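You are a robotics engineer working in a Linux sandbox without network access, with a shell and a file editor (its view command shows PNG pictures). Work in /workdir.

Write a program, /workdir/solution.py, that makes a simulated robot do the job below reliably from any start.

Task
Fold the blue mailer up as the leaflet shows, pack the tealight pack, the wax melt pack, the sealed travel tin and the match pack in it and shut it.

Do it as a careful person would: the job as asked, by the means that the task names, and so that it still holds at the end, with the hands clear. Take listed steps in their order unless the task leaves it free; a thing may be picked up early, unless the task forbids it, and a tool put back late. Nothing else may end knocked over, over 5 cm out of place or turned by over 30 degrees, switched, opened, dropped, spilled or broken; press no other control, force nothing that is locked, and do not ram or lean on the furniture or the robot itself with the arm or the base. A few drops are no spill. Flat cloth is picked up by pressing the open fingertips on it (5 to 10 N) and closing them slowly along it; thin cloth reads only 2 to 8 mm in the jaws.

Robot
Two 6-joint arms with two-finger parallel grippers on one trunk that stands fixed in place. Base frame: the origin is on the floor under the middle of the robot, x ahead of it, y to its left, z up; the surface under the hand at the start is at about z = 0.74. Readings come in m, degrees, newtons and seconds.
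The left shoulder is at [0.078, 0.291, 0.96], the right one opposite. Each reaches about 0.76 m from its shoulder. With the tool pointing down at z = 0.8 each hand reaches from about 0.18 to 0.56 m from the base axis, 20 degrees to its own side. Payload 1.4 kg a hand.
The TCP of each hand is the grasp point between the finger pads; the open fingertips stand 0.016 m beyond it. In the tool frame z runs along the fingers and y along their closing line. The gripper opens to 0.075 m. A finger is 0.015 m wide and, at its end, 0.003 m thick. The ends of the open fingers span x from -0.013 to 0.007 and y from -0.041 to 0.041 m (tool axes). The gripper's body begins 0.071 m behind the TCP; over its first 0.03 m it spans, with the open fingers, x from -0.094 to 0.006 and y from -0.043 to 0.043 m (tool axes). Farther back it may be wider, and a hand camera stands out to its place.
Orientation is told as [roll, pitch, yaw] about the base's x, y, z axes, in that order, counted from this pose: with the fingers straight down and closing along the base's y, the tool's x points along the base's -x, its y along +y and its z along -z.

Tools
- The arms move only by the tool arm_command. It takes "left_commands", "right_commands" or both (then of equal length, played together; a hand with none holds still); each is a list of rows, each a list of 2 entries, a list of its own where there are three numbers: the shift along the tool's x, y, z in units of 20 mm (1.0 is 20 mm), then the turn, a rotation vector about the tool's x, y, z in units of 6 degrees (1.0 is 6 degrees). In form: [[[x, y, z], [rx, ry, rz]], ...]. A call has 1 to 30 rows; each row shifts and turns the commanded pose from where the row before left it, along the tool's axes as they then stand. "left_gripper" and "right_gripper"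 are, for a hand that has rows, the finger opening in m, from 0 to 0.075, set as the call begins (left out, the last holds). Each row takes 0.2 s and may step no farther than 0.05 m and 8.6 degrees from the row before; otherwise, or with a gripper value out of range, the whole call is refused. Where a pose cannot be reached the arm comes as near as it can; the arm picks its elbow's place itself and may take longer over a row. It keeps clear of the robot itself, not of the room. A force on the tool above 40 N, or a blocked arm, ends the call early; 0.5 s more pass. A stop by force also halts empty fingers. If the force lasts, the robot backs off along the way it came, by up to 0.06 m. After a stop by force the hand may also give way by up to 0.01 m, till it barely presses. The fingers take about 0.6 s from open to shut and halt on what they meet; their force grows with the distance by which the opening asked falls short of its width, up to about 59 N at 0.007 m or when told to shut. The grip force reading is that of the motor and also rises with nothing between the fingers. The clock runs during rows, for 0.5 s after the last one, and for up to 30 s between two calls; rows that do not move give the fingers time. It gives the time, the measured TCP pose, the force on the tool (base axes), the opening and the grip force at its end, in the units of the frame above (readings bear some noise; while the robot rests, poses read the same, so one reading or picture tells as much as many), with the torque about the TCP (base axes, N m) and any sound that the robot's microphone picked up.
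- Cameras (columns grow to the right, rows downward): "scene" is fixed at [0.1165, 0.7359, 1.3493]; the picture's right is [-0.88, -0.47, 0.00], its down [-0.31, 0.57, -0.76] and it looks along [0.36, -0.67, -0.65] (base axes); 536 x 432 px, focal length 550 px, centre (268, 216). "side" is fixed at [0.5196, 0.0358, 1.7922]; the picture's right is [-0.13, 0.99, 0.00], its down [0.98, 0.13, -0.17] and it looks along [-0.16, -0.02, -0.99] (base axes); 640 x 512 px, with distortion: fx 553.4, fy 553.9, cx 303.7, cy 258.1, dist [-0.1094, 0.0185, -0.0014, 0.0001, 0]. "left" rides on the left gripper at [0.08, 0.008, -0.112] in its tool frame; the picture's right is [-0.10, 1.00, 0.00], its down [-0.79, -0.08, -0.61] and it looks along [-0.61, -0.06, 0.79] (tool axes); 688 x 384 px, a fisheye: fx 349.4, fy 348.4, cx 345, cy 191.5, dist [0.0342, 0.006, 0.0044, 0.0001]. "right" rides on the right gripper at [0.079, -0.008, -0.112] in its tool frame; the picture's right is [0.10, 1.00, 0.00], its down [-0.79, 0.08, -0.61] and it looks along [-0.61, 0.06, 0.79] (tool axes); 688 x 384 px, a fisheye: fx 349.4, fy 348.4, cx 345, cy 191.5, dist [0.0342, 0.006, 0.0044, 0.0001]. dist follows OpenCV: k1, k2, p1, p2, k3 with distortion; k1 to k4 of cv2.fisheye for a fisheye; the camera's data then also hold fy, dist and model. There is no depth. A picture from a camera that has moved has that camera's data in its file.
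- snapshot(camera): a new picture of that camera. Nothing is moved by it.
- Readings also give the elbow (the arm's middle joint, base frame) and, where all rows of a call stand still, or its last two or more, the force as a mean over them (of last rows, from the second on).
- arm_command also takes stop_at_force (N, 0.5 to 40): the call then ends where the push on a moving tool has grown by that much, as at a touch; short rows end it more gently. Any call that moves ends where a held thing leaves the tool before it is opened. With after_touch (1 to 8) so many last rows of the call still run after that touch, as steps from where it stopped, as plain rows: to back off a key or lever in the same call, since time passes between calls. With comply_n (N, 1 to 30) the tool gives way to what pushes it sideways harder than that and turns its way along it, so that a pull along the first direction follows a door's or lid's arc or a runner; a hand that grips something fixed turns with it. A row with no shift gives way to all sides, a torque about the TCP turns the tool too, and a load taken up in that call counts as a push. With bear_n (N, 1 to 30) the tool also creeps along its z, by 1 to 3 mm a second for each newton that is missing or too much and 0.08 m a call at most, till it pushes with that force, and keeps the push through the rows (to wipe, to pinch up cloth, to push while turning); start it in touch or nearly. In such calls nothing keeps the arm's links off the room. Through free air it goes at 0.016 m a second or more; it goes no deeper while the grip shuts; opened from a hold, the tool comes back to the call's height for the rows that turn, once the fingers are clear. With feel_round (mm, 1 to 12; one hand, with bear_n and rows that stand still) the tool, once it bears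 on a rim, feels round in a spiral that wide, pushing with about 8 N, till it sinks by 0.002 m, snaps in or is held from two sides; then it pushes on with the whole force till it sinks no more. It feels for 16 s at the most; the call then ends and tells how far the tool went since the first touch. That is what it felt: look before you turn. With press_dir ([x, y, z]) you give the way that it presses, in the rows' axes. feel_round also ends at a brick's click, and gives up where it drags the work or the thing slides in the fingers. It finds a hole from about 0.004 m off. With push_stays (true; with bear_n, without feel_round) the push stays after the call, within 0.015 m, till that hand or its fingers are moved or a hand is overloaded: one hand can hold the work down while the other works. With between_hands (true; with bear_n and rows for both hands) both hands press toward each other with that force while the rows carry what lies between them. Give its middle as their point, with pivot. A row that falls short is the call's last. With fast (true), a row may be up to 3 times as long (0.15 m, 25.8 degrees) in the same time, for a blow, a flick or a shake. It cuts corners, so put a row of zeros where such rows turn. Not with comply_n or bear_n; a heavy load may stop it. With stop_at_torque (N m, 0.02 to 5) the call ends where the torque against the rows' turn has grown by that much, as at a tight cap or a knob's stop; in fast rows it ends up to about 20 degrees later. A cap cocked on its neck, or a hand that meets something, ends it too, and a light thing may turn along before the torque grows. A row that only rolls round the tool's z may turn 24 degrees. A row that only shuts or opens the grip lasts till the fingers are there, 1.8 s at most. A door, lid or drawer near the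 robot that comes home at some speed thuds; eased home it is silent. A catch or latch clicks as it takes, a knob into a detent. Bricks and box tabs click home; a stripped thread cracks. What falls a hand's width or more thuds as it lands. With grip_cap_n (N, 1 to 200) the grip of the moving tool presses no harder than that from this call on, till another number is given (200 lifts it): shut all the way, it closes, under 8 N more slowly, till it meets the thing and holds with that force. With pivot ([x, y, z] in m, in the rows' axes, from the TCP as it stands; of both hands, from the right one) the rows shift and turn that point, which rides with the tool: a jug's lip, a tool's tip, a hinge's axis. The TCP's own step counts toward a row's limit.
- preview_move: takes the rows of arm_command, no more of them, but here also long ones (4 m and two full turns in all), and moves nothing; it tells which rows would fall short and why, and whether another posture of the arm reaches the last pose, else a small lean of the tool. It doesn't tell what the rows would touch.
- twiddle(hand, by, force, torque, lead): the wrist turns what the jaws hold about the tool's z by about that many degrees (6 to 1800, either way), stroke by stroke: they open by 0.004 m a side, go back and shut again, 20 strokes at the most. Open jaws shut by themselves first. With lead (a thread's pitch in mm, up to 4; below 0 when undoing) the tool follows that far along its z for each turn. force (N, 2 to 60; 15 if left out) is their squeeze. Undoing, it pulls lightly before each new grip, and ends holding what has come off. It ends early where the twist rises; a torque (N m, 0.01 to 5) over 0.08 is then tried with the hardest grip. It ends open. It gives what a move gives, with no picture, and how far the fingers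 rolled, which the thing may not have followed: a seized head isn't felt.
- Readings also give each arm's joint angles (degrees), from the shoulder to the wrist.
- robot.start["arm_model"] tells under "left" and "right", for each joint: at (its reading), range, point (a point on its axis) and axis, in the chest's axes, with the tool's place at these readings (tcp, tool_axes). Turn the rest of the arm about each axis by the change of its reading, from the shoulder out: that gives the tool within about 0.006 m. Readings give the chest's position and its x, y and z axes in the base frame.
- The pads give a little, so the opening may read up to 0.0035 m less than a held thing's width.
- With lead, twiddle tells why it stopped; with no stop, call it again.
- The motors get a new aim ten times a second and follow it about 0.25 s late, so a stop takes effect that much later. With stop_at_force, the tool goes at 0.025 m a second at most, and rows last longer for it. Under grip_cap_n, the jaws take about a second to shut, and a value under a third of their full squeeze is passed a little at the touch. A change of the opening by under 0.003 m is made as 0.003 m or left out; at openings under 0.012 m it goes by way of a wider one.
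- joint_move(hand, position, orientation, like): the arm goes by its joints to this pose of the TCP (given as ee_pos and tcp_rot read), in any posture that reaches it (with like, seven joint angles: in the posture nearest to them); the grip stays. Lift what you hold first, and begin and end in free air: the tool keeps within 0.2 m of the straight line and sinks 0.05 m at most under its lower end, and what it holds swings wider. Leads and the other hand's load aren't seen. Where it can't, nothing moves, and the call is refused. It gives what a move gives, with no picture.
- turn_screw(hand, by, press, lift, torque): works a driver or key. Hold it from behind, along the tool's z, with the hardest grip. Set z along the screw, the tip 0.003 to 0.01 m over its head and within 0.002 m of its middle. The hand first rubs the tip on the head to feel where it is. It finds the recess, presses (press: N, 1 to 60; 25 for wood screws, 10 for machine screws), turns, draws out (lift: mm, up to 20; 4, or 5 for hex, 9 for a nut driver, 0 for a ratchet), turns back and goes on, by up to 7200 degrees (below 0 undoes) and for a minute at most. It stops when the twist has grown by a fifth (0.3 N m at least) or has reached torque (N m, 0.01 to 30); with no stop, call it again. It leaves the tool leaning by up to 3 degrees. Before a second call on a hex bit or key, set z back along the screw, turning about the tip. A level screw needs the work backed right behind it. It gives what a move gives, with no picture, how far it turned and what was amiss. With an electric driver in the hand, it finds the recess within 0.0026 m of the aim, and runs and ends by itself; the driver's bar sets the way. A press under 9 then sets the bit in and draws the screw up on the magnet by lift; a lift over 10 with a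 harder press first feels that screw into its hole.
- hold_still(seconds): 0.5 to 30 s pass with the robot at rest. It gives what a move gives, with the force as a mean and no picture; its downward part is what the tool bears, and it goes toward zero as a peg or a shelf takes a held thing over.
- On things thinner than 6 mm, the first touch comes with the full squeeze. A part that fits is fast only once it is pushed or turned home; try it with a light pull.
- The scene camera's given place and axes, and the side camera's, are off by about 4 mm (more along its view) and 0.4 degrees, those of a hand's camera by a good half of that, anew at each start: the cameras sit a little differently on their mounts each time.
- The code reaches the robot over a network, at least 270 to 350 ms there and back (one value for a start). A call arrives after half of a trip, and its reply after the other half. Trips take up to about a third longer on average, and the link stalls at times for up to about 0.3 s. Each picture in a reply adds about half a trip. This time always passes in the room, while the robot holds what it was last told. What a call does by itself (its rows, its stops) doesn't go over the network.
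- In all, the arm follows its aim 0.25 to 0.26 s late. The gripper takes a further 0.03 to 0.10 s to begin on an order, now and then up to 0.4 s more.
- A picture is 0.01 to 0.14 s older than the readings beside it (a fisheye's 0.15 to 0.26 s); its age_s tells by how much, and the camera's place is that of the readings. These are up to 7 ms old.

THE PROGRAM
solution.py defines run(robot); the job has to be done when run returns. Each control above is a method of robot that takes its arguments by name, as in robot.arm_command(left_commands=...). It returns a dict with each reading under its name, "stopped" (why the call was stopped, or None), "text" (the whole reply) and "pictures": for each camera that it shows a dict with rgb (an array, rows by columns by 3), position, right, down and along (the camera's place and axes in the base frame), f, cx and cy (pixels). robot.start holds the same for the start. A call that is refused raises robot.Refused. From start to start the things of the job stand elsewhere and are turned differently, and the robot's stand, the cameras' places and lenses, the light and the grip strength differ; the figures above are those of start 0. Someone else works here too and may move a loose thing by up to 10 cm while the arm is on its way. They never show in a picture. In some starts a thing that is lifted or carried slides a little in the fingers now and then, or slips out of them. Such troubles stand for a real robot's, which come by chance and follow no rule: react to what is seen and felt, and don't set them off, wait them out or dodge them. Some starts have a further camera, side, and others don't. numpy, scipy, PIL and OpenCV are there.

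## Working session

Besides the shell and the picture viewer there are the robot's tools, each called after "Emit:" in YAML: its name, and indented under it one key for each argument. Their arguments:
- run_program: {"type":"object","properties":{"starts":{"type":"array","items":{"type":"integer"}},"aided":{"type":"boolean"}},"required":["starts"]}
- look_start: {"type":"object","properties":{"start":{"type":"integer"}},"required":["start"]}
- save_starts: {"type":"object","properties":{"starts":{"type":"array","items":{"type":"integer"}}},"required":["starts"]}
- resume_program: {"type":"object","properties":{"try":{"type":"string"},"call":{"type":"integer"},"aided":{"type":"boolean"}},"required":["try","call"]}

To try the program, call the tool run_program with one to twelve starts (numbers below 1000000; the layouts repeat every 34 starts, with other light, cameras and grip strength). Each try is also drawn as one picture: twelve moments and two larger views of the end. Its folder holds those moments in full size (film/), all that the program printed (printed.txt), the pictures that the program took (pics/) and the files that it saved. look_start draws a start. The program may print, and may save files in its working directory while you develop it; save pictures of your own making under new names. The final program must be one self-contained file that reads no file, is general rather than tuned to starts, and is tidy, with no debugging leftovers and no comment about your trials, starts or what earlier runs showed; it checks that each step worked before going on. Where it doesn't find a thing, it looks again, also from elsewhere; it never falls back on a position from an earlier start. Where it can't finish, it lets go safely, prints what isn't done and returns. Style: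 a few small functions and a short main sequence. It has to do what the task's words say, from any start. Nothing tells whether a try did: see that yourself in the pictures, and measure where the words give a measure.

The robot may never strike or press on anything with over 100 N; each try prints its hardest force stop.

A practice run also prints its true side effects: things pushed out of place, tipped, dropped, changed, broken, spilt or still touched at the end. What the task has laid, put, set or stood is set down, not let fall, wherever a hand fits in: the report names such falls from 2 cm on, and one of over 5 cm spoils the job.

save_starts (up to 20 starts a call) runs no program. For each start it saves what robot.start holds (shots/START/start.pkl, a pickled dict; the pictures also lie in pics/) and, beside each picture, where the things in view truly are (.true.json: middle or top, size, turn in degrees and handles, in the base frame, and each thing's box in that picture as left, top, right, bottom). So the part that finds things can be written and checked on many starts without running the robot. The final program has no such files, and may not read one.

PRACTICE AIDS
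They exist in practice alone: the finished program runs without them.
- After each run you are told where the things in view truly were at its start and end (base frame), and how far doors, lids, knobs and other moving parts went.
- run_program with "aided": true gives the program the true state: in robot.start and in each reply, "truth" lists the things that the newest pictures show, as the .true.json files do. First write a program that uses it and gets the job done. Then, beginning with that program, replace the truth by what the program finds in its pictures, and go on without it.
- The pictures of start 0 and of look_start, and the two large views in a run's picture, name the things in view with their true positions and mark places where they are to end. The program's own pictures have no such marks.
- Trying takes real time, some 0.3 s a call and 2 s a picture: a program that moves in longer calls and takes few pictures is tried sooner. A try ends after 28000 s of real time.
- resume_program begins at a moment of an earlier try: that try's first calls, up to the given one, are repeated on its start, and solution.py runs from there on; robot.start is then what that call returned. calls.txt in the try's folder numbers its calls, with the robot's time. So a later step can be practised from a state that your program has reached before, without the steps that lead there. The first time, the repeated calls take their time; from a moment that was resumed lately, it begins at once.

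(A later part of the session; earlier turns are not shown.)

```bash
cd /workdir; cat src/walls.py src/sides.py src/blank.py
```

```text
from turn import *


def crack_lid(job, push):
    """Lifts the flat lid by a finger's friction on the tuck flap's edge, till its crease keeps a slight bend."""
    arc = Arc(job, 'lid', (0, 283, 1), aim(-90, 0, 14), panel='tuck', pad=14, tuck=6)
    edge = np.array([0, 283.0, 0])
    job.work([job.spot(edge + (0, 12, 50), arc.axes, arc.pad)], grip=28, **TRAVEL)
    job.hold((0, 100), aim(-90, -5, -12), 8.5)
    job.work([job.spot(edge + out * Y, arc.axes, arc.pad, (0, -inward, -down)) for out, inward, down in ((10, 0, 0), (9, 0, 4), (0, 1, 4), (0, push, 3))], step=0.008)
    job.work([arc.spot(a, min(a / 20, 1) * 1.2, push) for a in (6, 12, 18, 24, 30)], step=0.008, wait=1)
    job.work([arc.spot(18, 1, push - 1), arc.spot(8, 0, push / 2), arc.spot(6), arc.spot(6, shift=(0, 25, 10))], step=0.008)
    job.let_go(30)
    job.expect(5, lid=7, tuck=2)
    job.look()


def lid_gapes(job):
    return job.on_panel('tuck', (0, 283, 0))[2] > 10


def from_behind(angle):
    return aim(-90, 0, np.interp(angle, (50, 100, 150), (62, 50, 35)))


def hold_base(job):
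    if not job.holding:
        job.hold((0, -24), aim(-90, -5, -52), 9, above=30)


def swing_lid_up(job):
    """Slides the closed fingers in under the lid and swings it up, so that the back wall follows."""
    hold_base(job)
    bend = job.angle('lid')
    job.work([job.spot((0, y, z), aim(-90, 0, 45)) for y, z in ((313, 28), (293, 3), (273, 3), (265, 33))], grip=0, step=0.015)
    way = [(10, 'tuck', 271, 10), (30, 'tuck', 271, 15), (50, 'tuck', 268, 18), (62, 'lid', 215, 15), (72, 'lid', 170, 10)]
    job.work([Arc(job, 'back', (0, y, -2), aim(-90, 0, 50), panel, lid=bend + give, tuck=3).spot(a, 120 / (y - 59)) for a, panel, y, give in way], step=0.015)
    arc = Arc(job, 'back', (0, 160, -2), from_behind, 'lid', lid=bend + 9)
    job.sweep(arc, 72, 115, 1.5, stride=22)
    job.work([arc.spot(a) for a in (100, 80, 60, 40)], step=0.015)
    job.expect(back=55)


def push_back_wall(job, end):
    """Pushes the back wall over so far that it springs back to upright."""
    arc, behind = Arc(job, 'back', (0, 109, -2), from_behind), job.spot((0, 200, 70), aim(-90, 0, 45))
    if not job.holding:
        job.fly({job.worker: behind[0]}, 0)
        hold_base(job)
    start = min(job.angle('back') - 13, 65)
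    job.work([arc.spot(start)], step=0.015)
    job.sweep(arc, start, end, 1.5, stride=18)
    job.rig.pause(6)
    job.work([arc.spot(a, max(0, (a - 100) / 10)) for a in (135, 120, 100, 85)] + [behind], step=0.015)
    job.let_go(30)
    job.help([job.spot((30, -190, 70), aim(-90, 0, -40))], **TRAVEL)
    job.expect(25, back=80)
    job.expect(8, lid=-2)
    job.expect(10, bearL=-22, bearR=-22)
    job.look(0.006)


def lid_side(job):
    """The hand on whose side the lid lies while the mailer stands sideways."""
    return 'L' if np.cos(job.room.sideways[2]) > 0 else 'R'


def raise_back(job):
    job.sides(lid_side(job), -SIGN[lid_side(job)])
    for push in (7, 9, 6, 11):
        if not lid_gapes(job):
            crack_lid(job, push)
    if not lid_gapes(job):
        raise Failed('the lid does not lift')
    if job.angle('back') < 50:
        swing_lid_up(job)
    for end in (146, 151, 156):
        if job.angle('back') < 85:
            push_back_wall(job, end)
    if job.angle('back') < 80:
        raise Failed('the back wall does not stand')


def tipped(job, degrees, depth):
    """A hand astride the tuck flap of the tipped mailer, with its fingertips that far down the flap."""
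    return job.spot(job.on_panel('tuck', (0, 283 - depth, 1), base=degrees), turn(X, -degrees * 0.6) @ aim(-90, -40, 0))


def slip_under_front(job, rod):
    """Tips the mailer backward by its lid, lays the closed fingers under the front wall and lowers it onto them.
    The tipping finger creeps down the tuck flap, so that its friction keeps the mailer from sliding."""
    job.help([job.spot((0, 170, 260), aim(-90, -40, 10)), tipped(job, 0, -32)], grip=45, **TRAVEL)
    job.help([tipped(job, a, 14 + 0.6 * a) for a in (0, 10, 20, 30, 40)], step=0.015)
    job.work([job.spot((68, y, z), rod) for y, z in ((-149, 43), (-129, 3), (-92, 3))], grip=0, deg=8)
    job.help([tipped(job, a, 46 - 0.2 * a) for a in (30, 20, 10, 6)] + [tipped(job, 6, -32)], step=0.015)
    job.help([job.spot((-40, 40, 265), aim(-90, -35, 0)), job.spot((-50, 0, 200), aim(-105, -25, -5))], grip=0, **TRAVEL)
    job.expect(5, base=7)
    job.doubt(3, 'front', 'lid')
    job.doubt(6, 'back')


def raise_front(job):
    job.sides(OTHER[lid_side(job)], -SIGN[lid_side(job)])
    rod = aim(-90, 0, -45)
    slip_under_front(job, rod)
    job.hold((-20, 22), aim(-105, -12, -6), 18, above=90)
    lifted = job.angle('front') + 3 * job.angle('base')
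    job.expect(0.05, base=0)
    if lifted < 7:
        raise Failed('the finger is not under the front wall')
    arc = Arc(job, 'front', (68, -105, -2), lambda a: aim(-90, np.interp(a, (20, 80), (0, 16)), np.interp(a, (100, 150), (-45, -42))))
    job.sweep(arc, 20, 130, 5, stride=30)
    job.sweep(arc, 130, 147, 6, 2)
    job.work([arc.spot(a, max(0, (a - 100) / 10)) for a in (135, 120, 100, 85)] + [job.spot((60, -170, 70), rod)], step=0.015)
    job.let_go(90)
    job.expect(25, front=80)
    job.expect(8, fearL=-8, fearR=-8)
    job.look()
    if job.angle('front') < 60:
        raise Failed('the front wall does not stand')


def carry(job, goal):
    """Drags the pinched mailer to a new place."""
    T, _, P = job.holding
    way = route(job, goal)
    moves = [lying(place) @ np.linalg.inv(job.belief.place()) for place in way]
    job.holding = moves[-1] @ T, np.zeros(3), apply(moves[-1], P)
    job.help([raised(move @ T, 8) for move in moves] + [job.holding], step=0.015)
    job.belief.reset('place', way[-1], (0.006, 0.006, 0.05))


def face_robot(job):
    """Sets the mailer in the middle with its front wall toward the robot, unless it stands so."""
    if (abs(route(job, NEARER)[-1] - job.belief.get('place')) < (0.015, 0.015, 0.05)).all():
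        return
    job.park(job.worker)
    grasps = [((x, -58, 36 if job.packed else 25), aim(-90, out, back)) for x, out, back in ((-30, -20, 0), (-10, -8, 0), (-45, -30, 0), (-45, -30, 10), (0, 0, 0))]
    job.pinch(*next((g for g in grasps if job.rig.hands[job.helper].reaches(job.spot(*g)[0])), grasps[0]))
    carry(job, NEARER)
    job.let_go(60, grip=40)
    if not job.latched:
        job.expect(8, front=82)
    job.look()
from walls import *

GRASP = (-50, -58, 25), aim(-90, -30, 0)


def stand_by(job, side):
    s = 1 if side == job.worker else -1
    job.rig.move(**{side: job.spot((170 * s, -40, 110), aim(60 * s, 30 * s, 0))}, **TRAVEL)


def hand_over(job, worker):
    """Sets one hand to work, while the other holds the mailer down by its front wall."""
    if job.holding and job.worker == worker:
        return
    if job.holding:
        job.let_go(70, grip=40)
    job.sides(worker)
    stand_by(job, worker)
    job.pinch(*GRASP)
    job.bear(10)


def back_ear_arc(job, knots, leans):
    return Arc(job, 'bear', (134, 74, -5), lambda a: aim(*(np.interp(a, knots, lean) for lean in leans)), back=86)


def fetch_back_ear(job):
    """Brings a back ear round to the front, with the hand laid low so that it keeps off the lid's wing."""
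    arc = back_ear_arc(job, (-50, 10, 80), ((0, -10, -15), (53, 54, 54), (-20, -24, -30)))
    job.work([arc.spot(-50, shift=shift) for shift in ((45, 14, 35), (0, 10, 0))], grip=0, **TRAVEL)
    job.sweep(arc, -50, 108, 1.2, stride=60)
    job.work([arc.spot(a) for a in (80, 50)] + [arc.spot(35, shift=(55, 0, 45))])


def fold_ear(job, ear):
    if ear == 'fear':
        arc, start, end = Arc(job, ear, (132, -72, -5), aim(90, 32, 0)), -25, 158
    else:
        fetch_back_ear(job)
        arc, start, end = back_ear_arc(job, (35, 70, 110), ((105, 100, 92), (43, 38, 35), (-30, -28, -20))), 28, 170
    job.work([arc.spot(start, shift=(50, 0, 45)), arc.spot(start)], grip=0, **TRAVEL)
    job.sweep(arc, start, 145, 1.2, stride=60)
    job.work([arc.spot(end, 2.5)], step=0.008)
    job.rig.pause(2.5)
    job.work([arc.spot(a) for a in (120, 90, 60)] + [arc.spot(60, shift=(45, 0, 50))], step=0.02)
    job.expect(42, **{ear: 85})
    job.doubt(6 if ear == 'bear' else 0, 'back')
    job.look()


def fold_ears(job):
    face_robot(job)
    for worker in (job.worker, job.helper):
        for ear in ('bear', 'fear'):
            for _ in range(2):
                if job.belief.angles()[ear + worker] < 55:
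                    hand_over(job, worker)
                    fold_ear(job, ear)
            if job.belief.angles()[ear + worker] < 55:
                raise Failed('an ear does not stay in')


def right_back(job):
    """Stands the back wall upright, with the open jaws astride the wing's root."""
    def jaws(x, y, push=0.0):
        return job.spot((x, y, 80), turn(X, -10) @ aim(92, 56, 0), (0, -37.5), -push * Y)
    astride = job.on_panel('wing', (98, 165, 0))[1] + 35
    job.work([jaws(150, astride), jaws(98, astride)], grip=75, **TRAVEL)
    job.work([jaws(98, 78), jaws(98, job.on_panel('wing', (98, 140, -1), back=92)[1], 1.5)], step=0.008, wait=4)
    job.work([jaws(98, 85), jaws(160, 85)], step=0.015)
    job.expect(4, back=86)
    job.doubt(4, 'lid')
    job.look()


def side_spot(job, x, z, lean, pad=0, force=(0, 0)):
    return job.spot((x, -15, z), aim(0, lean, np.interp(lean, (0, 30, 45), (-28, -25, 0))), pad, (force[0], 0, force[1]))


def roll_side(job):
    """Lifts a side flap from below, and rolls it over the ears between the open jaws."""
    def under(outer, roll, reach, lean, pad, force):
        return side_spot(job, *job.on_panel('inner', (reach, 0, -2), outer=outer, top=roll, inner=roll)[::2], lean, pad, force)
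    job.work([side_spot(job, 265, 50, 45)], grip=0, **TRAVEL)
    job.heel(12)
    job.rig.move(**{job.worker: [side_spot(job, x, 10, 45) for x in (240, 185)]})
    job.bear(16)
    job.work([under(20, 4, 192, 45, 0, (-2, 1.5)), under(40, 7, 192, 45, 0, (-2, 1.5))], step=0.015)
    job.expect(8, outer=40, top=8, inner=7)
    job.look(0.005)
    stages = (55, 10, 194, 42, (-2, 1)), (80, 14, 194, 35, (-2, 0)), (90, 25, 192, 30, (-2, -1)), (90, 37, 190, 28, (-1, -2))
    way = [under(*stage, 23, force) for *stage, force in stages]
    job.work(way, grip=46, step=0.015)
    job.expect(8, outer=85, top=30, inner=30)
    if job.lag(way[-1]) > 24:
        raise Failed('a side flap does not roll over')
    job.work([side_spot(job, *stage, 23, (0, -3)) for stage in ((55, 63, 28), (53, 50, 15), (52, 38, 5), (52, 30, 0))], step=0.008)
    job.expect(8, outer=90, top=68, inner=100)


def latch_side(job):
    """Squeezes the double wall shut and pushes it down till its tabs click into the base. Tells whether they did."""
    clicks = job.rig.clicks
    job.work([side_spot(job, 79, 24, 0, 0, (0, -2))], grip=32, step=0.004)
    job.work([side_spot(job, 80, 14, 0, 0, (0, -4))], step=0.006)
    if job.lag(side_spot(job, 80, 14, 0)) > 20:
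        raise Failed('the jaws do not get down over a side wall')
    job.work([side_spot(job, 88, 12, 0)], grip=0, wait=4)
    for opening, down in ((7, 18), (8, 18), (8, 22), (9, 22), (6, 26)):
        if job.rig.clicks < clicks + 2:
            job.work([side_spot(job, 90, 14, 0)], grip=14, wait=1)
            job.work([side_spot(job, 90, 14, 0)], grip=opening, wait=2)
            job.work([side_spot(job, 90, 12, 0, 0, (0, -down))], step=0.008, wait=1)
            job.work([side_spot(job, 90, 12, 0)], step=0.008)
    job.work([side_spot(job, 90, 12, 0)], grip=35, wait=2)
    job.work([side_spot(job, 90, 80, 0), side_spot(job, 120, 110, 10)])
    return job.rig.clicks >= clicks + 2


def fold_sides(job):
    for worker in (job.worker, job.helper):
        if worker in job.latched:
            continue
        hand_over(job, worker)
        if not job.latched:
            carry(job, FACING)
            job.bear(10)
            job.look()
            right_back(job)
        if job.angle('outer') < 72 or job.angle('top') + job.angle('inner') < 150:
            roll_side(job)
        else:
            job.work([side_spot(job, 75, z, 0) for z in (90, 45)], grip=46, step=0.015)
        if not latch_side(job):
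            raise Failed('a side wall does not click home')
        job.latched.add(worker)
        job.expect(1, outer=90, top=80, inner=99, fear=90, bear=90, front=90, back=89)
        job.look()
    if job.holding:
        carry(job, NEARER)
        job.let_go(70, grip=40)
        job.look()
from base import *

TABLE = 0.74
CARD = 0.0025
TIN = 'sealed travel tin'
ITEMS = {'tealight pack': (82, 42, 19), 'wax melt pack': (75, 40, 18), TIN: (50, 50, 21), 'match pack': (56, 36, 17)}


def mirrored(points):
    return points + [(-x, y) for x, y in points[::-1]]


def build_panels():
    """name -> (parent, point on the crease, its axis, outline) in mm, in the flat blank's frame; the base tips about its back edge."""
    X, Y = np.array([1.0, 0, 0]), np.array([0, 1.0, 0])
    panels = {
        'base': (None, (0, 59), -X, mirrored([(93, -59), (93, 59)])),
        'front': ('base', (0, -59), -X, mirrored([(0, -106), (6, -108), (9, -112), (10, -116.5), (90, -116.5), (90, -59)])),
        'back': ('base', (0, 59), X, mirrored([(90, 59), (90, 117)])),
        'lid': ('back', (0, 117), X, mirrored([(82, 117), (82, 231.4)])),
        'tuck': ('lid', (0, 231.4), X, mirrored([(77.5, 231.4), (77.5, 264), (75, 273), (69, 280), (60, 283)])),
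    }
    ear = [(90, 62), (140, 62), (145, 66), (145, 98), (121, 112), (90, 115)]
    for side, s in (('L', -1), ('R', 1)):
        parts = {
            'outer': ('base', 93.2, [(93.2, -59.5), (151.2, -59.5), (151.2, 59.5), (93.2, 59.5)]),
            'top': ('outer' + side, 151.2, [(151.2, -55.5), (158, -55.5), (158, 55.5), (151.2, 55.5)]),
            'inner': ('top' + side, 158, [(158, -55.5), (214, -52.5), (214, 52.5), (158, 55.5)]),
            'fear': ('front', 90, [(x, -y) for x, y in ear[::-1]]),
            'bear': ('back', 90, ear),
            'wing': ('lid', 82, [(82, 120), (92, 122), (103, 129), (113, 139), (122, 152), (131, 168), (131, 207), (82, 225)]),
        }
        for name, (parent, x, outline) in parts.items():
            panels[name + side] = (parent, (s * x, 0), -s * Y, [(s * u, v) for u, v in outline][::s])
    return panels


PANELS = build_panels()


def crease_pose(name, angle):
    _, point, axis, _ = PANELS[name]
    R, p = turn(axis, angle), np.array([*point, CARD * 500]) / 1000
    return pose(p - R @ p, R)


def panel_pose(name, angles):
    parent = PANELS[name][0]
    return (panel_pose(parent, angles) if parent else np.eye(4)) @ crease_pose(name, angles[name])


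def panel_poses(angles):
    poses = {}
    for name, (parent, *_) in PANELS.items():
        poses[name] = poses.get(parent, np.eye(4)) @ crease_pose(name, angles.get(name, 0.0))
    return poses
```

```bash
cd /workdir; cat src/dev.py; cat tools/dry.py; cat /tmp/w1.py; cat /tmp/e6.py
```

```text
from main import *
import pickle, time, sys, traceback, glob
np.set_printoptions(precision=4, suppress=True, linewidth=200)
SHORT = {'front wall': 'front', 'back wall': 'back', 'lid': 'lid', 'tuck flap': 'tuck'}
for _s, _n in (('L', 'left'), ('R', 'right')):
    for _k, _v in {'front ear': 'fear', 'back ear': 'bear', 'outer wall': 'outer', 'wall top': 'top', 'inner wall': 'inner', 'lid wing': 'wing'}.items():
        SHORT[_n + ' ' + _k] = _v + _s
class DEV:
    n = 0; calls = 0; truth = {}; fresh = {}; seen = {}; job = None; file = None; matched = 0; stop = None; resume = None; start = None; peeks = (); experiment = None; call = None; retry = False; cams = ('scene',)
def caller():
    f, o = sys._getframe(1), []
    while f:
        n = f.f_code.co_name
        if n not in ('work', 'help', 'move', 'send', 'play', 'run', 'dev_run', 'go', '<listcomp>', '<lambda>', 'view', 'arm_command', 'snapshot', 'look', 'joint_move', 'odd') and not n.startswith('dev_'):
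            o.append(n)
        f = f.f_back
        if len(o) == 2 or f is None or f.f_code.co_name == 'dev_run': break
    return '/'.join(o[::-1])
def log(*a):
    print('%6.1f c%d' % (DEV.job.rig.last['clock'] if DEV.job else 0, DEV.calls), *a, file=DEV.file, flush=True)
class Spy:
    def __init__(s, robot): s.robot, s.start, s.Refused = robot, robot.start, robot.Refused
    def odd(s, r):
        DEV.calls += 1
        odd = [l for l in r['text'].split('\n') if not l.startswith(('clock', 'left_', 'right_', 'chest', 'stopped')) and 'joints allow' not in l and 'stops so far' not in l]
        if odd or r['stopped']: log('!!', caller(), r['stopped'] or '', *odd)
        return r
    def arm_command(s, **k): return s.odd(s.robot.arm_command(**k))
    def joint_move(s, **k): log('joint_move'); return s.odd(s.robot.joint_move(**k))
    def hold_still(s, **k): return s.odd(s.robot.hold_still(**k))
    def snapshot(s, camera):
        r = s.robot.snapshot(camera=camera); DEV.n += 1; DEV.calls += 1
        now = {t['name']: t for t in r.get('truth') or []}; DEV.truth.update(now); DEV.fresh.update(now)
        pic, rig = r['pictures'][camera], DEV.job.rig
        hand = next((h for h in rig.hands.values() if h.name == camera), None)
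        p = hand.view(pic)(rig.belief.x) if hand else pic
        pickle.dump(dict(tag=caller(), cam=camera, pic=dict(p, rgb=cv2.imencode('.png', pic['rgb'][..., ::-1], [cv2.IMWRITE_PNG_COMPRESSION, 1])[1]), raw={k: v for k, v in pic.items() if k != 'rgb'},
                         q=hand and hand.bent(camera_pose(pic) @ np.linalg.inv(hand.mount)), truth=r.get('truth'), true={h: H.true() for h, H in rig.hands.items()},
                         w={h: H.reading('grip_width') for h, H in rig.hands.items()}, x=rig.belief.x.copy(), cov=rig.belief.cov.copy(), clock=rig.last['clock']), open('log_%03d.pkl' % DEV.n, 'wb'))
        return r
def true_angles(T): return {SHORT[k[12:]]: t['now'] for k, t in T.items() if k[12:] in SHORT and 'now' in t}
def versus(job, everything=False):
    B, T = job.belief, DEV.fresh; DEV.fresh = {}; A, p = true_angles(T), B.get('place')
    o = 'at %.0f %.0f %.0f' % (p[0] * 1000, p[1] * 1000, np.degrees(p[2]))
    if 'blue mailer' in T:
        m = T['blue mailer']; o += ' err %.0f %.0f %.0f' % (*(p[:2] - m['centre'][:2]) * 1000, (np.degrees(p[2]) - m['yaw'] + 180) % 360 - 180) + (' TILT%s' % m['tilt'] if m['tilt'] > 1 else '')
    for f, v in B.angles().items():
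        t = A.get(f, v)
        if (f in A or everything > 1) and ((abs(t - v) > 4 and everything != 1) or abs(t - DEV.seen.get(f, 0)) > 2.5 or (everything > 1 and abs(t) > 2)):
            o += ' %s=%.0f(%s)' % (f, v, '%.0f' % t if f in A else '?'); DEV.seen[f] = t
    return o
def wrap(owner, name, after):
    plain = owner[name] if isinstance(owner, dict) else getattr(owner, name)
    def dev_hook(*a, **k):
        t = time.process_time(); r = plain(*a, **k); after(r, time.process_time() - t, *a, **k); return r
    if isinstance(owner, dict): owner[name] = dev_hook
    else: setattr(owner, name, dev_hook)
def dev_update(r, t, B, views, *a):
    DEV.matched = r
    if caller().split('/')[-1] in ('calibrate', 'seek_mailer'): log('#%d' % DEV.n, caller(), 'n%d ag%.2f' % (r, B.agreement(views)), versus(DEV.job))
def dev_look(r, t, job, *a, **k): log('#%d LOOK' % DEV.n, caller(), 'n%d ag%.2f' % (DEV.matched, job.belief.agreement(r)), versus(job), '%.1fs' % t)
def dev_move(r, t, rig, **k):
    job, o = DEV.job, ''
    for h in 'LR':
        if h in k:
            p, F = job.feel(h); g = k[h][-1] if isinstance(k[h], list) else k[h]; g = g[0] if isinstance(g, tuple) else g
            e = np.linalg.inv(job.frame())[:3, :3] @ (apply(rig.hands[h].true(), TIP) - apply(g, TIP)) * 1000
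            o += ' | %s %.0f %.0f %.0f e %.0f %.0f %.0f F %.1f %.1f %.1f w%.1f' % (h, *p, *e, *F, rig.hands[h].opening())
    log(' ', caller(), o); save_state(job, None)
    if caller().split('/')[-1] in DEV.peeks: peek(job, cams=DEV.cams)
def dev_note(r, t, job, views, names, *a):
    o = ''
    for n in names:
        T = DEV.fresh.get(n); p = job.items.get(n)
        o += ' | %s ' % n[:6] + ('%.0f %.0f %.0f' % (p[0] * 1000, p[1] * 1000, np.degrees(p[2])) if n in r else 'unseen')
        if T: o += ' err %.0f %.0f %.0f' % (*(p[:2] - T['centre'][:2]) * 1000, (np.degrees(p[2]) - T['yaw'] + 90) % 180 - 90) if n in r else ' (in view at %s)' % T['centre']
    DEV.fresh = {}; log('#%d ITEM' % DEV.n, caller(), o)
def dev_felt(r, t, arc, near): log('    felt %s %.0f>%.1f T%.1f' % (arc.crease, near, *r))
def dev_pause(r, t, rig, s):
    if 'pause' in DEV.peeks: peek(DEV.job, 'paused', DEV.cams)
wrap(Rig, 'pause', dev_pause); wrap(Belief, 'update', dev_update); wrap(Job, 'look', dev_look); wrap(Rig, 'move', dev_move); wrap(globals(), 'note_items', dev_note); wrap(Arc, 'felt', dev_felt)
def dev_withdraw(job, plain=Job.withdraw):
    why = str(sys.exc_info()[1])[:70]; log('!! WITHDRAW', why); print('retry at %.0f c%d:' % (job.rig.last['clock'], DEV.calls), why); peek(job, 'failed', ('scene',)); plain(job)
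Job.withdraw = dev_withdraw
def peek(job, tag='', cams=('scene', 'left', 'right')):
    for c in cams: job.rig.view(c)
    o = versus(job, 2 if tag in ('end', 'failed') else 1); log('#%d PEEK' % DEV.n, tag, o); return o
def save_state(job, k):
    rig = job.rig
    S = dict(k=k, clock=rig.last['clock'], calls=DEV.calls, x=rig.belief.x, cov=rig.belief.cov, fixed=rig.fixed, job={a: b for a, b in job.__dict__.items() if a not in ('rig', 'belief', 'room')}, room=job.room and job.room.__dict__,
             ee=np.r_[rig.last['left_ee_pos'], rig.last['right_ee_pos']], H={h: (H.cmd, H.mount, H.shift, H.kin.__dict__) for h, H in rig.hands.items()})
    if k: pickle.dump(S, open('state_%s_c%d.pkl' % (k, DEV.calls), 'wb'))
    else:
        with open('states.pkl', 'ab') as f: pickle.dump(S, f)
def stream(f):
    with open(f, 'rb') as f:
        while f.peek(1): yield pickle.load(f)
def upgrade(x, cov):
    if len(x) < len(Belief().x):
        x, cov = np.insert(x, 3, 0), np.insert(np.insert(cov, 3, 0, 0), 3, 0, 1); cov[3, 3] = 0.0025
    return x, cov
def load_state(robot):
    ee = np.r_[robot.start['left_ee_pos'], robot.start['right_ee_pos']]
    files = glob.glob('/workdir/runs/%s*/%s' % (DEV.resume or '', 'states.pkl' if DEV.experiment else 'state_*_c*.pkl'))
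    S = min((S for f in files for S in stream(f)), key=lambda S: abs(S['clock'] - robot.start['clock']) * 0.0002 + abs(ee - S['ee']).sum() if DEV.call is None else abs(S['calls'] - DEV.call))
    rig = Rig.__new__(Rig); rig.robot, rig.last, rig.belief, rig.fixed, rig.clicks, rig.hands = robot, robot.start, Belief(), S['fixed'], 0, {}
    rig.belief.x, rig.belief.cov = upgrade(S['x'], S['cov'])
    for h, (cmd, mount, shift, kin) in S['H'].items():
        H = rig.hands[h] = Hand.__new__(Hand); H.rig, H.name, H.cmd, H.mount, H.shift = rig, NAME[h], cmd, mount, shift
        H.kin = Kin.__new__(Kin); H.kin.__dict__.update(kin)
    job = Job(rig); job.__dict__.update(S['job']); job.room = Room.__new__(Room); job.room.__dict__.update(S['room']); DEV.calls = S['calls']
    print('resumed', S['k'], S['calls'], 'clock', S['clock'], robot.start['clock'], 'ee off %.4f' % abs(ee - S['ee']).max())
    return job, S['k'] and [s.__name__ for s in STEPS].index(S['k'])
def dev_run(robot):
    DEV.file = open('log.txt', 'w'); robot = Spy(robot)
    job, first = load_state(robot) if robot.start['clock'] > 1 else (Job(Rig(robot)), 0)
    DEV.job = job; steps = [DEV.experiment] if DEV.experiment else STEPS[first:]
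    for step in steps:
        if step in STEPS[1:]: save_state(job, step.__name__)
        log('=====', step.__name__)
        try:
            attempt(job, step) if DEV.retry else step(job)
        except (Failed, robot.Refused) as why:
            log('FAILED', why); print('FAILED in', step.__name__, 'at', job.rig.last['clock'], str(why)[:90]); peek(job, 'failed'); return
        except Exception:
            print(traceback.format_exc()[-900:]); log(traceback.format_exc()); return
        if step.__name__ == DEV.stop: break
    if step in STEPS[:-1]: save_state(job, STEPS[STEPS.index(step) + 1].__name__)
    print('END', job.rig.last['clock']); peek(job, 'end')
run = dev_run
"""Dry run of the steps with ideal arms: prints clearances per move.  usage: from dry import *; job=make(x,y,yaw,**angles); step(job)"""
import sys; sys.path.insert(0,'/workdir/tools')
from model import *
import inspect, fold, items, pack
from lid import *
SHOW=[]
def commanded(h,sp):
    T=sp[0]; K=KIN[h]; q,m=K.ik(T); tau=K.jac(q)[1].T@sum(np.r_[F,np.cross(P-T[:3,3],F)] for F,P in zip(sp[1::2],sp[2::2])); s=tau/SPRING
    return K.fk(q+(1+FLEX)*s/max(1,np.degrees(abs(s).max())/13))[0], np.degrees(abs(s).max())
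def bodygap(P):
    v=np.vstack([v for n,v in P if n not in('upper','fore')]); a,b=v[:,0]-.16,v[:,2]-.875
    return round(1000*np.where((a>0)|(b>0),np.hypot(np.maximum(a,0),np.maximum(b,0)),np.maximum(a,b)).min())
def stand(x,y,a): return ('stand',apply(lying([x,y,np.radians(a)]),np.array([[h*.5+d,w,h*.866] for h in (0,.3) for w in (-.207,.207) for d in (0,.01)])))
STANDS=[stand(.591,.103,12),stand(.591,-.103,-12),stand(.6,-.055,-10),stand(.6,.055,10)]
class DryHand:
    def __init__(s,h,T): s.h=h; s.kin=KIN[h]; s.sp=(T,np.zeros(3),T[:3,3]); s.w=75; s.name=NAME[h]; s.item=0
    def true(s): return s.sp[0]
    def push(s): return s.sp[1]
    def opening(s): return max(s.w,s.item)
    reaches=Hand.reaches
class Dry:
    def __init__(s,x,y,yaw,**ang):
        s.belief=Belief(); s.belief.reset('place',[x,y,np.radians(yaw)],0.001); s.on=True; s.quiet=False; s.worst={}; s.n=0; s.draw=set(); s.views=((0,35),(90,5),(0,89)); s.clicks=0; s.fixed=[]
        for k,v in ang.items(): s.belief.reset(k,v,1)
        s.hands={h:DryHand(h,PARK[h]) for h in 'LR'}
    def mailer(s): return mailer_parts(s.belief.place(),s.belief.angles())
    def move(s,grip=None,**o):
        paths={h:o[h] if isinstance(o[h],list) else [o[h]] for h in 'LR' if h in o}
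        paths={h:[a if isinstance(a,tuple) else (a,np.zeros(3),a[:3,3]) for a in p] for h,p in paths.items()}
        for h,w in (grip or {}).items(): s.hands[h].w=w
        s.n+=1; worst={}
        fr=[f for f in inspect.stack()[1:] if f.function not in('work','help','hold','let_go','sweep','pinch','bear','heel','go')][0]
        if fr.function=='latch_side': s.clicks+=0.6
        def note(k,v,tag=''):
            if k not in worst or v<worst[k][0]: worst[k]=(v,tag)
        for i in range(max([len(p) for p in paths.values()]+[0])):
            A={h:s.hands[h].sp for h in 'LR'}; B={h:paths[h][min(i,len(paths[h])-1)] if h in paths else A[h] for h in 'LR'}
            g=[apart(A[h][0],B[h][0]) for h in 'LR']; k=int(max(1,*[np.ceil(max(d/0.03,a/20)) for d,a in g]))
            for j in range(k):
                t=(j+1)/k
                for h in 'LR': s.hands[h].sp=(blend(A[h][0],B[h][0],t),A[h][1]*(1-t)+B[h][1]*t,A[h][2]*(1-t)+B[h][2]*t,*B[h][3:])
                if not s.on: continue
                G=s.mailer(); P={};C={}
                for h in 'LR':
                    H=s.hands[h]; w=H.opening()/1000; P[h],q,m=arm_parts(h,H.sp[0],w); C[h]=P[h]
                    if np.abs(H.sp[1]).max()>0:
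                        c,sprung=commanded(h,H.sp); C[h],q,m2=arm_parts(h,c,w); m=min(m,m2); note(h+' spring',-round(sprung))
                    if h in paths:
                        note(h+' ik',round(m),'@%d'%i); note(h+' body',bodygap(C[h])); note(h+' low',*lowest(P[h]))
                        for d,a,b in clearance(P[h],STANDS,0.03)[:1]: note(h+' stand',d,a+'@%d'%i)
                    for d,a,b in ([] if s.quiet else clearance(P[h],G,0.012)):
                        if h in paths: note(h+' '+b+(':f' if a[:2] in('f+','f-') else ':'+a),d,'@%d'%i)
                for nm,Q in (('LR',P),('cmdLR',C)):
                    for d,a,b in clearance(Q["L"],Q["R"],0.05)[:1]: note(nm,d,a+'/'+b+'@%d'%i)
        lim={'ik':15,'body':30,'low':28,'spring':-9}
        o=' '.join('%s=%s%s'%(k,v,t and '('+t+')') for k,(v,t) in sorted(worst.items()) if v<lim.get(k[2:],99))
        if s.quiet:
            for k,(v,t) in worst.items():
                k=k.split()[-1]
                if k in('ik','body','cmdLR','stand') and v<s.worst.get((fr.function,k),(99,))[0]: s.worst[fr.function,k]=(v,fr.lineno)
        elif s.on: print('%2d %s:%d'%(s.n,fr.function,fr.lineno),o)
        if s.n in s.draw: s.show()
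        if -s.n in s.draw: s.show(True)
    def report(s,lim=dict(ik=8,body=12,cmdLR=22,stand=12)):
        return ' '.join('%s:%d.%s=%d'%(f,l,k,v) for (f,k),(v,l) in s.worst.items() if v<lim[k])
    def send(s,paths,grip=None,**o):
        for h,w in (grip or {}).items(): s.hands[h].w=w
    def view(s,c): return None
    def pause(s,t): pass
    def show(s,cmd=False):
        G=[(s.mailer(),(230,150,70))]+[(arm_parts(h,commanded(h,s.hands[h].sp)[0] if cmd else s.hands[h].sp[0],s.hands[h].opening()/1000)[0],c) for h,c in (('L',(90,200,90)),('R',(90,90,230)))]
        SHOW.extend(render(G,v,s.belief.place()[:3,3]+[0,0,0.1],1100) for v in s.views)
def _look(job,*a,**k):
    if job.angle('lid')==7: job.expect(lid=9)
Job.look=_look
items.note_items=lambda job,views,names,*a:list(names)
def _holds(job,name): job.rig.hands[SIDE[name]].item=ITEMS[name][1]; return True
def _in(job,name): job.rig.hands[SIDE[name]].item=0; return True
items.holds=pack.holds=_holds; pack.in_mailer=_in
def make(x,y,yaw,far=0.7,**ang):
    job=Job(Dry(x,y,yaw,**ang)); job.items=dict(zip(ITEMS,map(np.array,([.43,.31,0],[.53,.31,1.57],[.43,-.31,0],[.33,-.3,0.5]))))
    job.room=Room(np.array([x,y,np.radians(yaw)]),job.items); job.room.far=far; return job
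def out(cols=3,sc=0.8):
    if SHOW: mont(SHOW,cols,'/workdir/view/a.png',sc)
import sys,pickle,glob; sys.path.insert(0,'/workdir/src'); sys.path.insert(0,'/workdir/tools')
from main import *
import re
def stream(f):
    with open(f,'rb') as f:
        while f.peek(1): yield pickle.load(f)
def tips(d):
    rows=[l for l in open(d+'/log.txt') if re.search(r'bring_lid_down +\| L|press_lid +\| L',l)]
    St={S['calls']:S for S in stream(d+'/states.pkl')}
    for l in rows:
        c=int(l.split()[1][1:]); m=re.search(r'\| L (\S+) (\S+) (\S+) e (\S+) (\S+) (\S+) F (\S+) (\S+) (\S+) w(\S+)',l); v=[float(a) for a in m.groups()]
        if abs(v[0])>50 or v[2]>170: continue
        S=St[c]; cmd,_,_,k=S['H']['L']; K=Kin.__new__(Kin); K.__dict__.update(k)
        # orientation: command corrected by the arm's errors, sprung by the position gap
        B=Belief(); B.x=S['x']; e=B.get('left'); q=K.ik(cmd)[0]; T,J=K.jac(q); A=J[:3].T+np.cross(J[3:].T,T[:3,:3]@[0,0,0.015])
        M=B.place()@np.diag([-1,1,1,1]); F=M[:3,:3]@np.array(v[6:9]); dq=A@F/SPRING
        R=cv2.Rodrigues(e[9:])[0]@K.fk(q-dq*(1+FLEX)+e[:6])[0][:3,:3]; R=M[:3,:3].T@R
        yax=R[:,1]*np.sign(R[1,1]); P=np.array(v[:3])+R[:,0]*4
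        b,f=P+yax*v[9]/2,P-yax*v[9]/2
        H=np.array([59-1.25,58+1.25]); d=b[1:]-H; r=np.linalg.norm(d)
        phi=np.degrees(np.arctan2(-d[0],d[1])+1.25/r); C=H+114.4*np.array([-np.sin(np.radians(phi)),np.cos(np.radians(phi))])
        g=f[1:]-C; s=np.linalg.norm(g); th=np.degrees(np.arctan2(-g[0],g[1])+1.25/s)%360-phi
        print(' c%d tilt %.0f phi %.0f theta %.0f  onlid %.0f ontuck %.0f  F %.1f %.1f w%.0f'%(c,np.degrees(np.arctan2(yax[2],yax[1])),phi,th,114.4-r,s,v[7],v[8],v[9]))
for d in sys.argv[1:]:
    print(d); tips('/workdir/runs/'+d)
import sys; sys.path.insert(0,'/workdir/tools')
from dry import *
for back,w in ((72,'R'),(94,'L')):
  job=make(0.405,0,-90,far=0.61,back=back,front=88,lid=4,bearL=-30,bearR=-30,fearL=-8,fearR=-8); job.rig.on=False; hand_over(job,w); job.rig.on=True; fold_ear(job,'bear')
```

```bash
cd /workdir; grep -h "out of reach" runs/06*/log.txt | cut -c1-330 | head -20; cat tools/ed.py; cat src/turn.py
```

```text
 790.1 c444 !! put_aside/pick  left hand out of reach, approached as far as the arm can: row 1 (row 1: the arm can't take that pose from this posture; short by 0.0 m and 4.0 degrees) stops so far: 1, the hardest at 40 N
 802.9 c451 !! attempt/withdraw  right hand out of reach, approached as far as the arm can: row 8 (row 8: joint 4 at its end (1 is at the shoulder); short by 0.006 m and 0.0 degrees) stops so far: 1, the hardest at 40 N
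 839.9 c480 !! attempt/withdraw  left hand out of reach, approached as far as the arm can: row 10 (row 10: joint 4 at its end (1 is at the shoulder); short by 0.006 m and 0.0 degrees) stops so far: 1, the hardest at 40 N
 902.1 c501 !! attempt/withdraw  left hand out of reach, approached as far as the arm can: row 9 (row 9: joint 4 at its end (1 is at the shoulder); short by 0.007 m and 0.0 degrees)
 908.5 c504 !! attempt/withdraw  right hand out of reach, approached as far as the arm can: row 11 (row 11: joint 4 at its end (1 is at the shoulder); short by 0.013 m and 0.0 degrees)
 260.7 c154 !! attempt/withdraw  left hand out of reach, approached as far as the arm can: row 10 (row 10: joint 4 at its end (1 is at the shoulder); short by 0.013 m and 0.0 degrees)
 285.8 c177 !! attempt/withdraw  left hand out of reach, approached as far as the arm can: row 10 (row 10: joint 4 at its end (1 is at the shoulder); short by 0.014 m and 0.0 degrees)
 310.3 c200 !! attempt/withdraw  left hand out of reach, approached as far as the arm can: row 10 (row 10: joint 4 at its end (1 is at the shoulder); short by 0.013 m and 0.0 degrees)
 223.6 c123 !! attempt/withdraw  left hand out of reach, approached as far as the arm can: row 11 (row 11: the arm can't take that pose from this posture; short by 0.013 m and 0.0 degrees)
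 226.5 c132 !! attempt/withdraw  left hand out of reach, approached as far as the arm can: row 9 (row 9: joint 4 at its end (1 is at the shoulder); short by 0.005 m and 0.0 degrees)
 232.1 c135 !! attempt/withdraw  right hand out of reach, approached as far as the arm can: row 8 (row 8: joint 4 at its end (1 is at the shoulder); short by 0.005 m and 0.0 degrees)
 259.5 c159 !! attempt/withdraw  left hand out of reach, approached as far as the arm can: row 10 (row 10: joint 4 at its end (1 is at the shoulder); short by 0.014 m and 0.0 degrees)
 265.5 c162 !! attempt/withdraw  right hand out of reach, approached as far as the arm can: row 9 (row 9: joint 4 at its end (1 is at the shoulder); short by 0.013 m and 0.0 degrees)
 293.4 c186 !! attempt/withdraw  left hand out of reach, approached as far as the arm can: row 9 (row 9: joint 4 at its end (1 is at the shoulder); short by 0.005 m and 0.0 degrees)
 298.9 c189 !! attempt/withdraw  right hand out of reach, approached as far as the arm can: row 9 (row 9: joint 4 at its end (1 is at the shoulder); short by 0.011 m and 0.0 degrees)
 281.4 c160 !! raise_front/slip_under_front  right hand out of reach, approached as far as the arm can: row 8 (row 8: the arm would meet the robot's body; short by 0.009 m and 1.0 degrees)
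 251.5 c137 !! attempt/withdraw  right hand out of reach, approached as far as the arm can: row 9 (row 9: the arm can't take that pose from this posture; short by 0.005 m and 0.0 degrees)
 256.8 c146 !! attempt/withdraw  right hand out of reach, approached as far as the arm can: row 9 (row 9: joint 4 at its end (1 is at the shoulder); short by 0.012 m and 0.0 degrees)
 285.1 c169 !! attempt/withdraw  right hand out of reach, approached as far as the arm can: row 9 (row 9: joint 4 at its end (1 is at the shoulder); short by 0.01 m and 0.0 degrees)
 313.6 c192 !! attempt/withdraw  right hand out of reach, approached as far as the arm can: row 9 (row 9: joint 4 at its end (1 is at the shoulder); short by 0.008 m and 0.0 degrees)
def sub(f,*pairs):
    f='/workdir/src/'+f+'.py' if '/' not in f else f; s=open(f).read()
    for a,b in zip(pairs[::2],pairs[1::2]):
        assert s.count(a)==1,(f,a,s.count(a)); s=s.replace(a,b)
    open(f,'w').write(s)
from items import *

SHOULDER = {'L': np.array([0.078, 0.291, TABLE]), 'R': np.array([0.078, -0.291, TABLE])}
POSTURES = (0, 0.06, 0.87, 0, 0, 0), (0.06, 0, 0.84, 30, -15, -20), (-0.03, 0.12, 0.83, 40, 0, 20), \
    (0.03, 0.02, 0.85, 10, -25, 60), (-0.04, 0, 0.86, 0, 5, 90), (0.05, 0.12, 0.82, 15, -10, 40)
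NEARER, FACING = np.array([0.392, 0, -np.pi / 2]), np.array([0.42, 0, -np.pi / 2])
EAR_FRONT, EAR_BACK, TUCK_SIDE, NOTCH = ((150, -64), (1, -1)), ((150, 64), (1, 1)), ((84, 231), (4, 3)), ((0, -111), (0, -1))


class Room:
    """Where there is room to work, judged from how the things lie at the start."""

    def __init__(self, place, items):
        rim, spots = apply(lying(place), RIM_POINT), np.array(list(items.values()))
        self.near, self.far = min(rim[:, 0].min(), spots[:, 0].min() - 0.02), rim[:, 0].max() + 0.008
        self.left, self.right = max(0.305, spots[:, 1].max()), min(-0.305, spots[:, 1].min())
        lid_left = np.cos(place[2]) > 0
        self.sideways = np.array([min(0.39, self.far - 0.219), -0.06 if lid_left else 0.06, np.radians(-8 if lid_left else -172)])

    def admits(self, T):
        """Whether a hand at T keeps off the slope of the leaflet's stand."""
        x, y, z = apply(T, HULL).T
        return ((x < self.far - 0.005 + 0.58 * (z - TABLE)) | (abs(y) > 0.33)).all()


def seek_mailer(job):
    for x, y in ((0.28, 0.33), (0.25, 0.15), (0.3, 0.45)):
        job.rig.move(**{s: pose([x, -SIGN[s] * y, 0.95], turn(Z, SIGN[s] * 100 * y) @ DOWN) for s in 'LR'}, grip=dict(L=75, R=75), **TRAVEL)
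        views = [job.rig.view(camera) for camera in (*job.rig.fixed, 'left', 'right')]
        place = find_mailer([view(job.belief.x) for _, view in views], {})
        if place is not None:
            job.belief.reset('place', place, (0.015, 0.015, 0.06))
            job.belief.update(views[:-2])
            return
    raise Failed('the mailer is nowhere to be seen')


def calibrate(job, side):
    """Learns an arm's errors from pictures of the flat blank."""
    hand, s = job.rig.hands[side], -SIGN[side]
    x, y, _ = job.belief.get('place')
    for dx, dy, z, lean, pitch, spin in POSTURES:
        T = pose([np.clip(x, 0.38, 0.45) + dx, np.clip(y, -0.07, 0.07) + s * dy, z], turn(X, -s * lean) @ turn(Y, pitch) @ turn(Z, -s * spin) @ DOWN)
        if hand.reaches(T):
            job.rig.move(**{side: T}, wait=1, **TRAVEL)
            pic = job.rig.robot.snapshot(camera=hand.name)['pictures'][hand.name]
            shift = None if hand.shift.any() else hand.tip_shift(pic)
            hand.shift = hand.shift if shift is None else shift
            job.belief.update([(hand.name, hand.view(pic))], (24, 12, 6, 3, 2))
    job.rig.move(**{side: PARK[side]}, **TRAVEL)


def survey(job):
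    seek_mailer(job)
    for side in 'LR':
        calibrate(job, side)
    seek_items(job, ITEMS)
    job.room = Room(job.belief.get('place'), job.items)


def route(job, goal):
    """Places on the mailer's way to goal that keep it off the leaflet's stand."""
    start = job.belief.get('place')
    change = goal - start
    change[2] = (change[2] + np.pi) % (2 * np.pi) - np.pi
    rim = carried(frames_of(np.eye(4), job.belief.angles())[RIM_PANEL], RIM_POINT)
    way = [start + s * change for s in np.linspace(0, 1, 2 + int(max(abs(change / (0.015, 0.015, 0.08)))))]
    return [start] + [place - X * max(0, apply(lying(place), rim[rim[:, 2] < 0.06])[:, 0].max() - job.room.far) for place in way[1:]]


def work_space(job, turning=False):
    """Discs (x, y, radius) that the mailer and the fingers will sweep."""
    room = job.room
    discs = [(*FACING[:2], 0.2)] + [(FACING[0] + dx, dy, 0.06) for dx in (-0.05, 0.03) for dy in (-0.21, 0.21)]
    if turning:
        way = route(job, room.sideways)
        discs += [(*p[:2], 0.008) for place in way[1:] for p in apply(lying(place), RIM_POINT[::2])]
        discs += [(*place[:2], 0.19) for place in way] + [(*apply(lying(room.sideways), (0, 0.27, 0))[:2], 0.06)]
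        swing = np.linspace(room.sideways, NEARER, 10)
        discs += [(*apply(lying(place), (x, y, 0))[:2], 0.04) for place in swing for x in (-0.195, 0.195) for y in (-0.04, 0.04)]
    return np.array(discs)


def finger_at(side, P):
    """A hand with its closed fingertips at P, leant as the reach asks."""
    out = (P - SHOULDER[side]) * (1, 1, 0)
    R = turn(np.cross(Z, out), -np.interp(np.linalg.norm(out), (0.4, 0.62), (0, 40))) @ turn(Z, SIGN[side] * 80) @ DOWN
    return pose(P - R @ TIP, R)


def nook_pairs(place):
    """Pairs of opposite inside corners of the blank, as (point, way out) for the left and the right hand."""
    for first, second in ((EAR_FRONT, EAR_BACK), (EAR_FRONT, TUCK_SIDE), (NOTCH, TUCK_SIDE)):
        for s in (1, -1):
            pair = [(np.array([side * x, y, 0]) / 1000, unit([side * u, v, 0])) for side, ((x, y), (u, v)) in ((s, first), (-s, second))]
            yield dict(zip('RL', sorted(pair, key=lambda nook: apply(lying(place), nook[0])[1])))


def leads(job, nooks, way):
    """How many places of the way the fingertips can lead the blank through in these corners."""
    for k, place in enumerate(way):
        tips = {side: apply(lying(place), nooks[side][0]) for side in 'LR'}
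        if tips['L'][1] < tips['R'][1] + 0.08 or not all(
                P[0] > job.room.near + 0.005 and job.rig.hands[side].reaches(finger_at(side, P)) for side, P in tips.items()):
            return k
    return len(way)


def lead_blank(job, nooks, goal):
    """Sets a fingertip in each of two corners of the blank and leads it over the table toward goal."""
    def tips(place, out=0.0, up=0.0):
        return {side: apply(lying(place), point + out * way_out + up * Z) for side, (point, way_out) in nooks.items()}

    def spots(place, out=0.0, up=0.0, squeeze=0.0, down=0.0, coming=None):
        at = tips(place, out, up)
        drag = {side: 0 if coming is None else 0.6 * down * unit(P - tips(coming)[side]) for side, P in at.items()}
        return {side: (finger_at(side, P), squeeze * unit(at[OTHER[side]] - P) - down * Z + drag[side], P) for side, P in at.items()}

    def go(stages, **options):
        job.rig.move(**{side: [stage[side] for stage in stages] for side in 'LR'}, **options)
    before = job.belief.get('place')
    go([spots(before, 0.014, 0.06)], grip=dict(L=0, R=0), **TRAVEL)
    job.look(0.006)
    way = route(job, goal)
    way = way[:leads(job, nooks, way)]
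    if len(way) > 1:
        go([spots(way[0], 0.014, 0.02), spots(way[0], 0.014), spots(way[0], 0.012, 0, 0, 4), spots(way[0], 0, 0, 3.5, 4)], step=0.01)
        for k in range(0, len(way) - 1, 4):
            end = way[k:k + 5][-1]
            go([spots(place, 0, 0, 3, 3.5, coming) for coming, place in zip(way[k:], way[k + 1:k + 5])], step=0.01)
            if max(np.linalg.norm(apply(job.rig.hands[side].true(), TIP) - P) for side, P in tips(end).items()) > 0.03:
                break
        go([spots(end, 0.003, 0, 0, 2), spots(end, 0.012, 0.006), spots(end, 0.014, 0.06)], step=0.015)
        job.belief.reset('place', end, (0.008, 0.008, 0.06))
        job.look()


def turn_blank(job):
    """Lays the flat blank with its lid to one side, where both hands can get at its walls."""
    goal = job.room.sideways
    for _ in range(9):
        way = route(job, goal)
        if (abs(way[-1] - way[0]) < (0.014, 0.02, 0.1)).all():
            return
        lead_blank(job, max(nook_pairs(way[0]), key=lambda nooks: leads(job, nooks, way)), goal)
    raise Failed('the blank does not turn')


def lay_out(job):
    clear_table(job, work_space(job, True))
    turn_blank(job)
```

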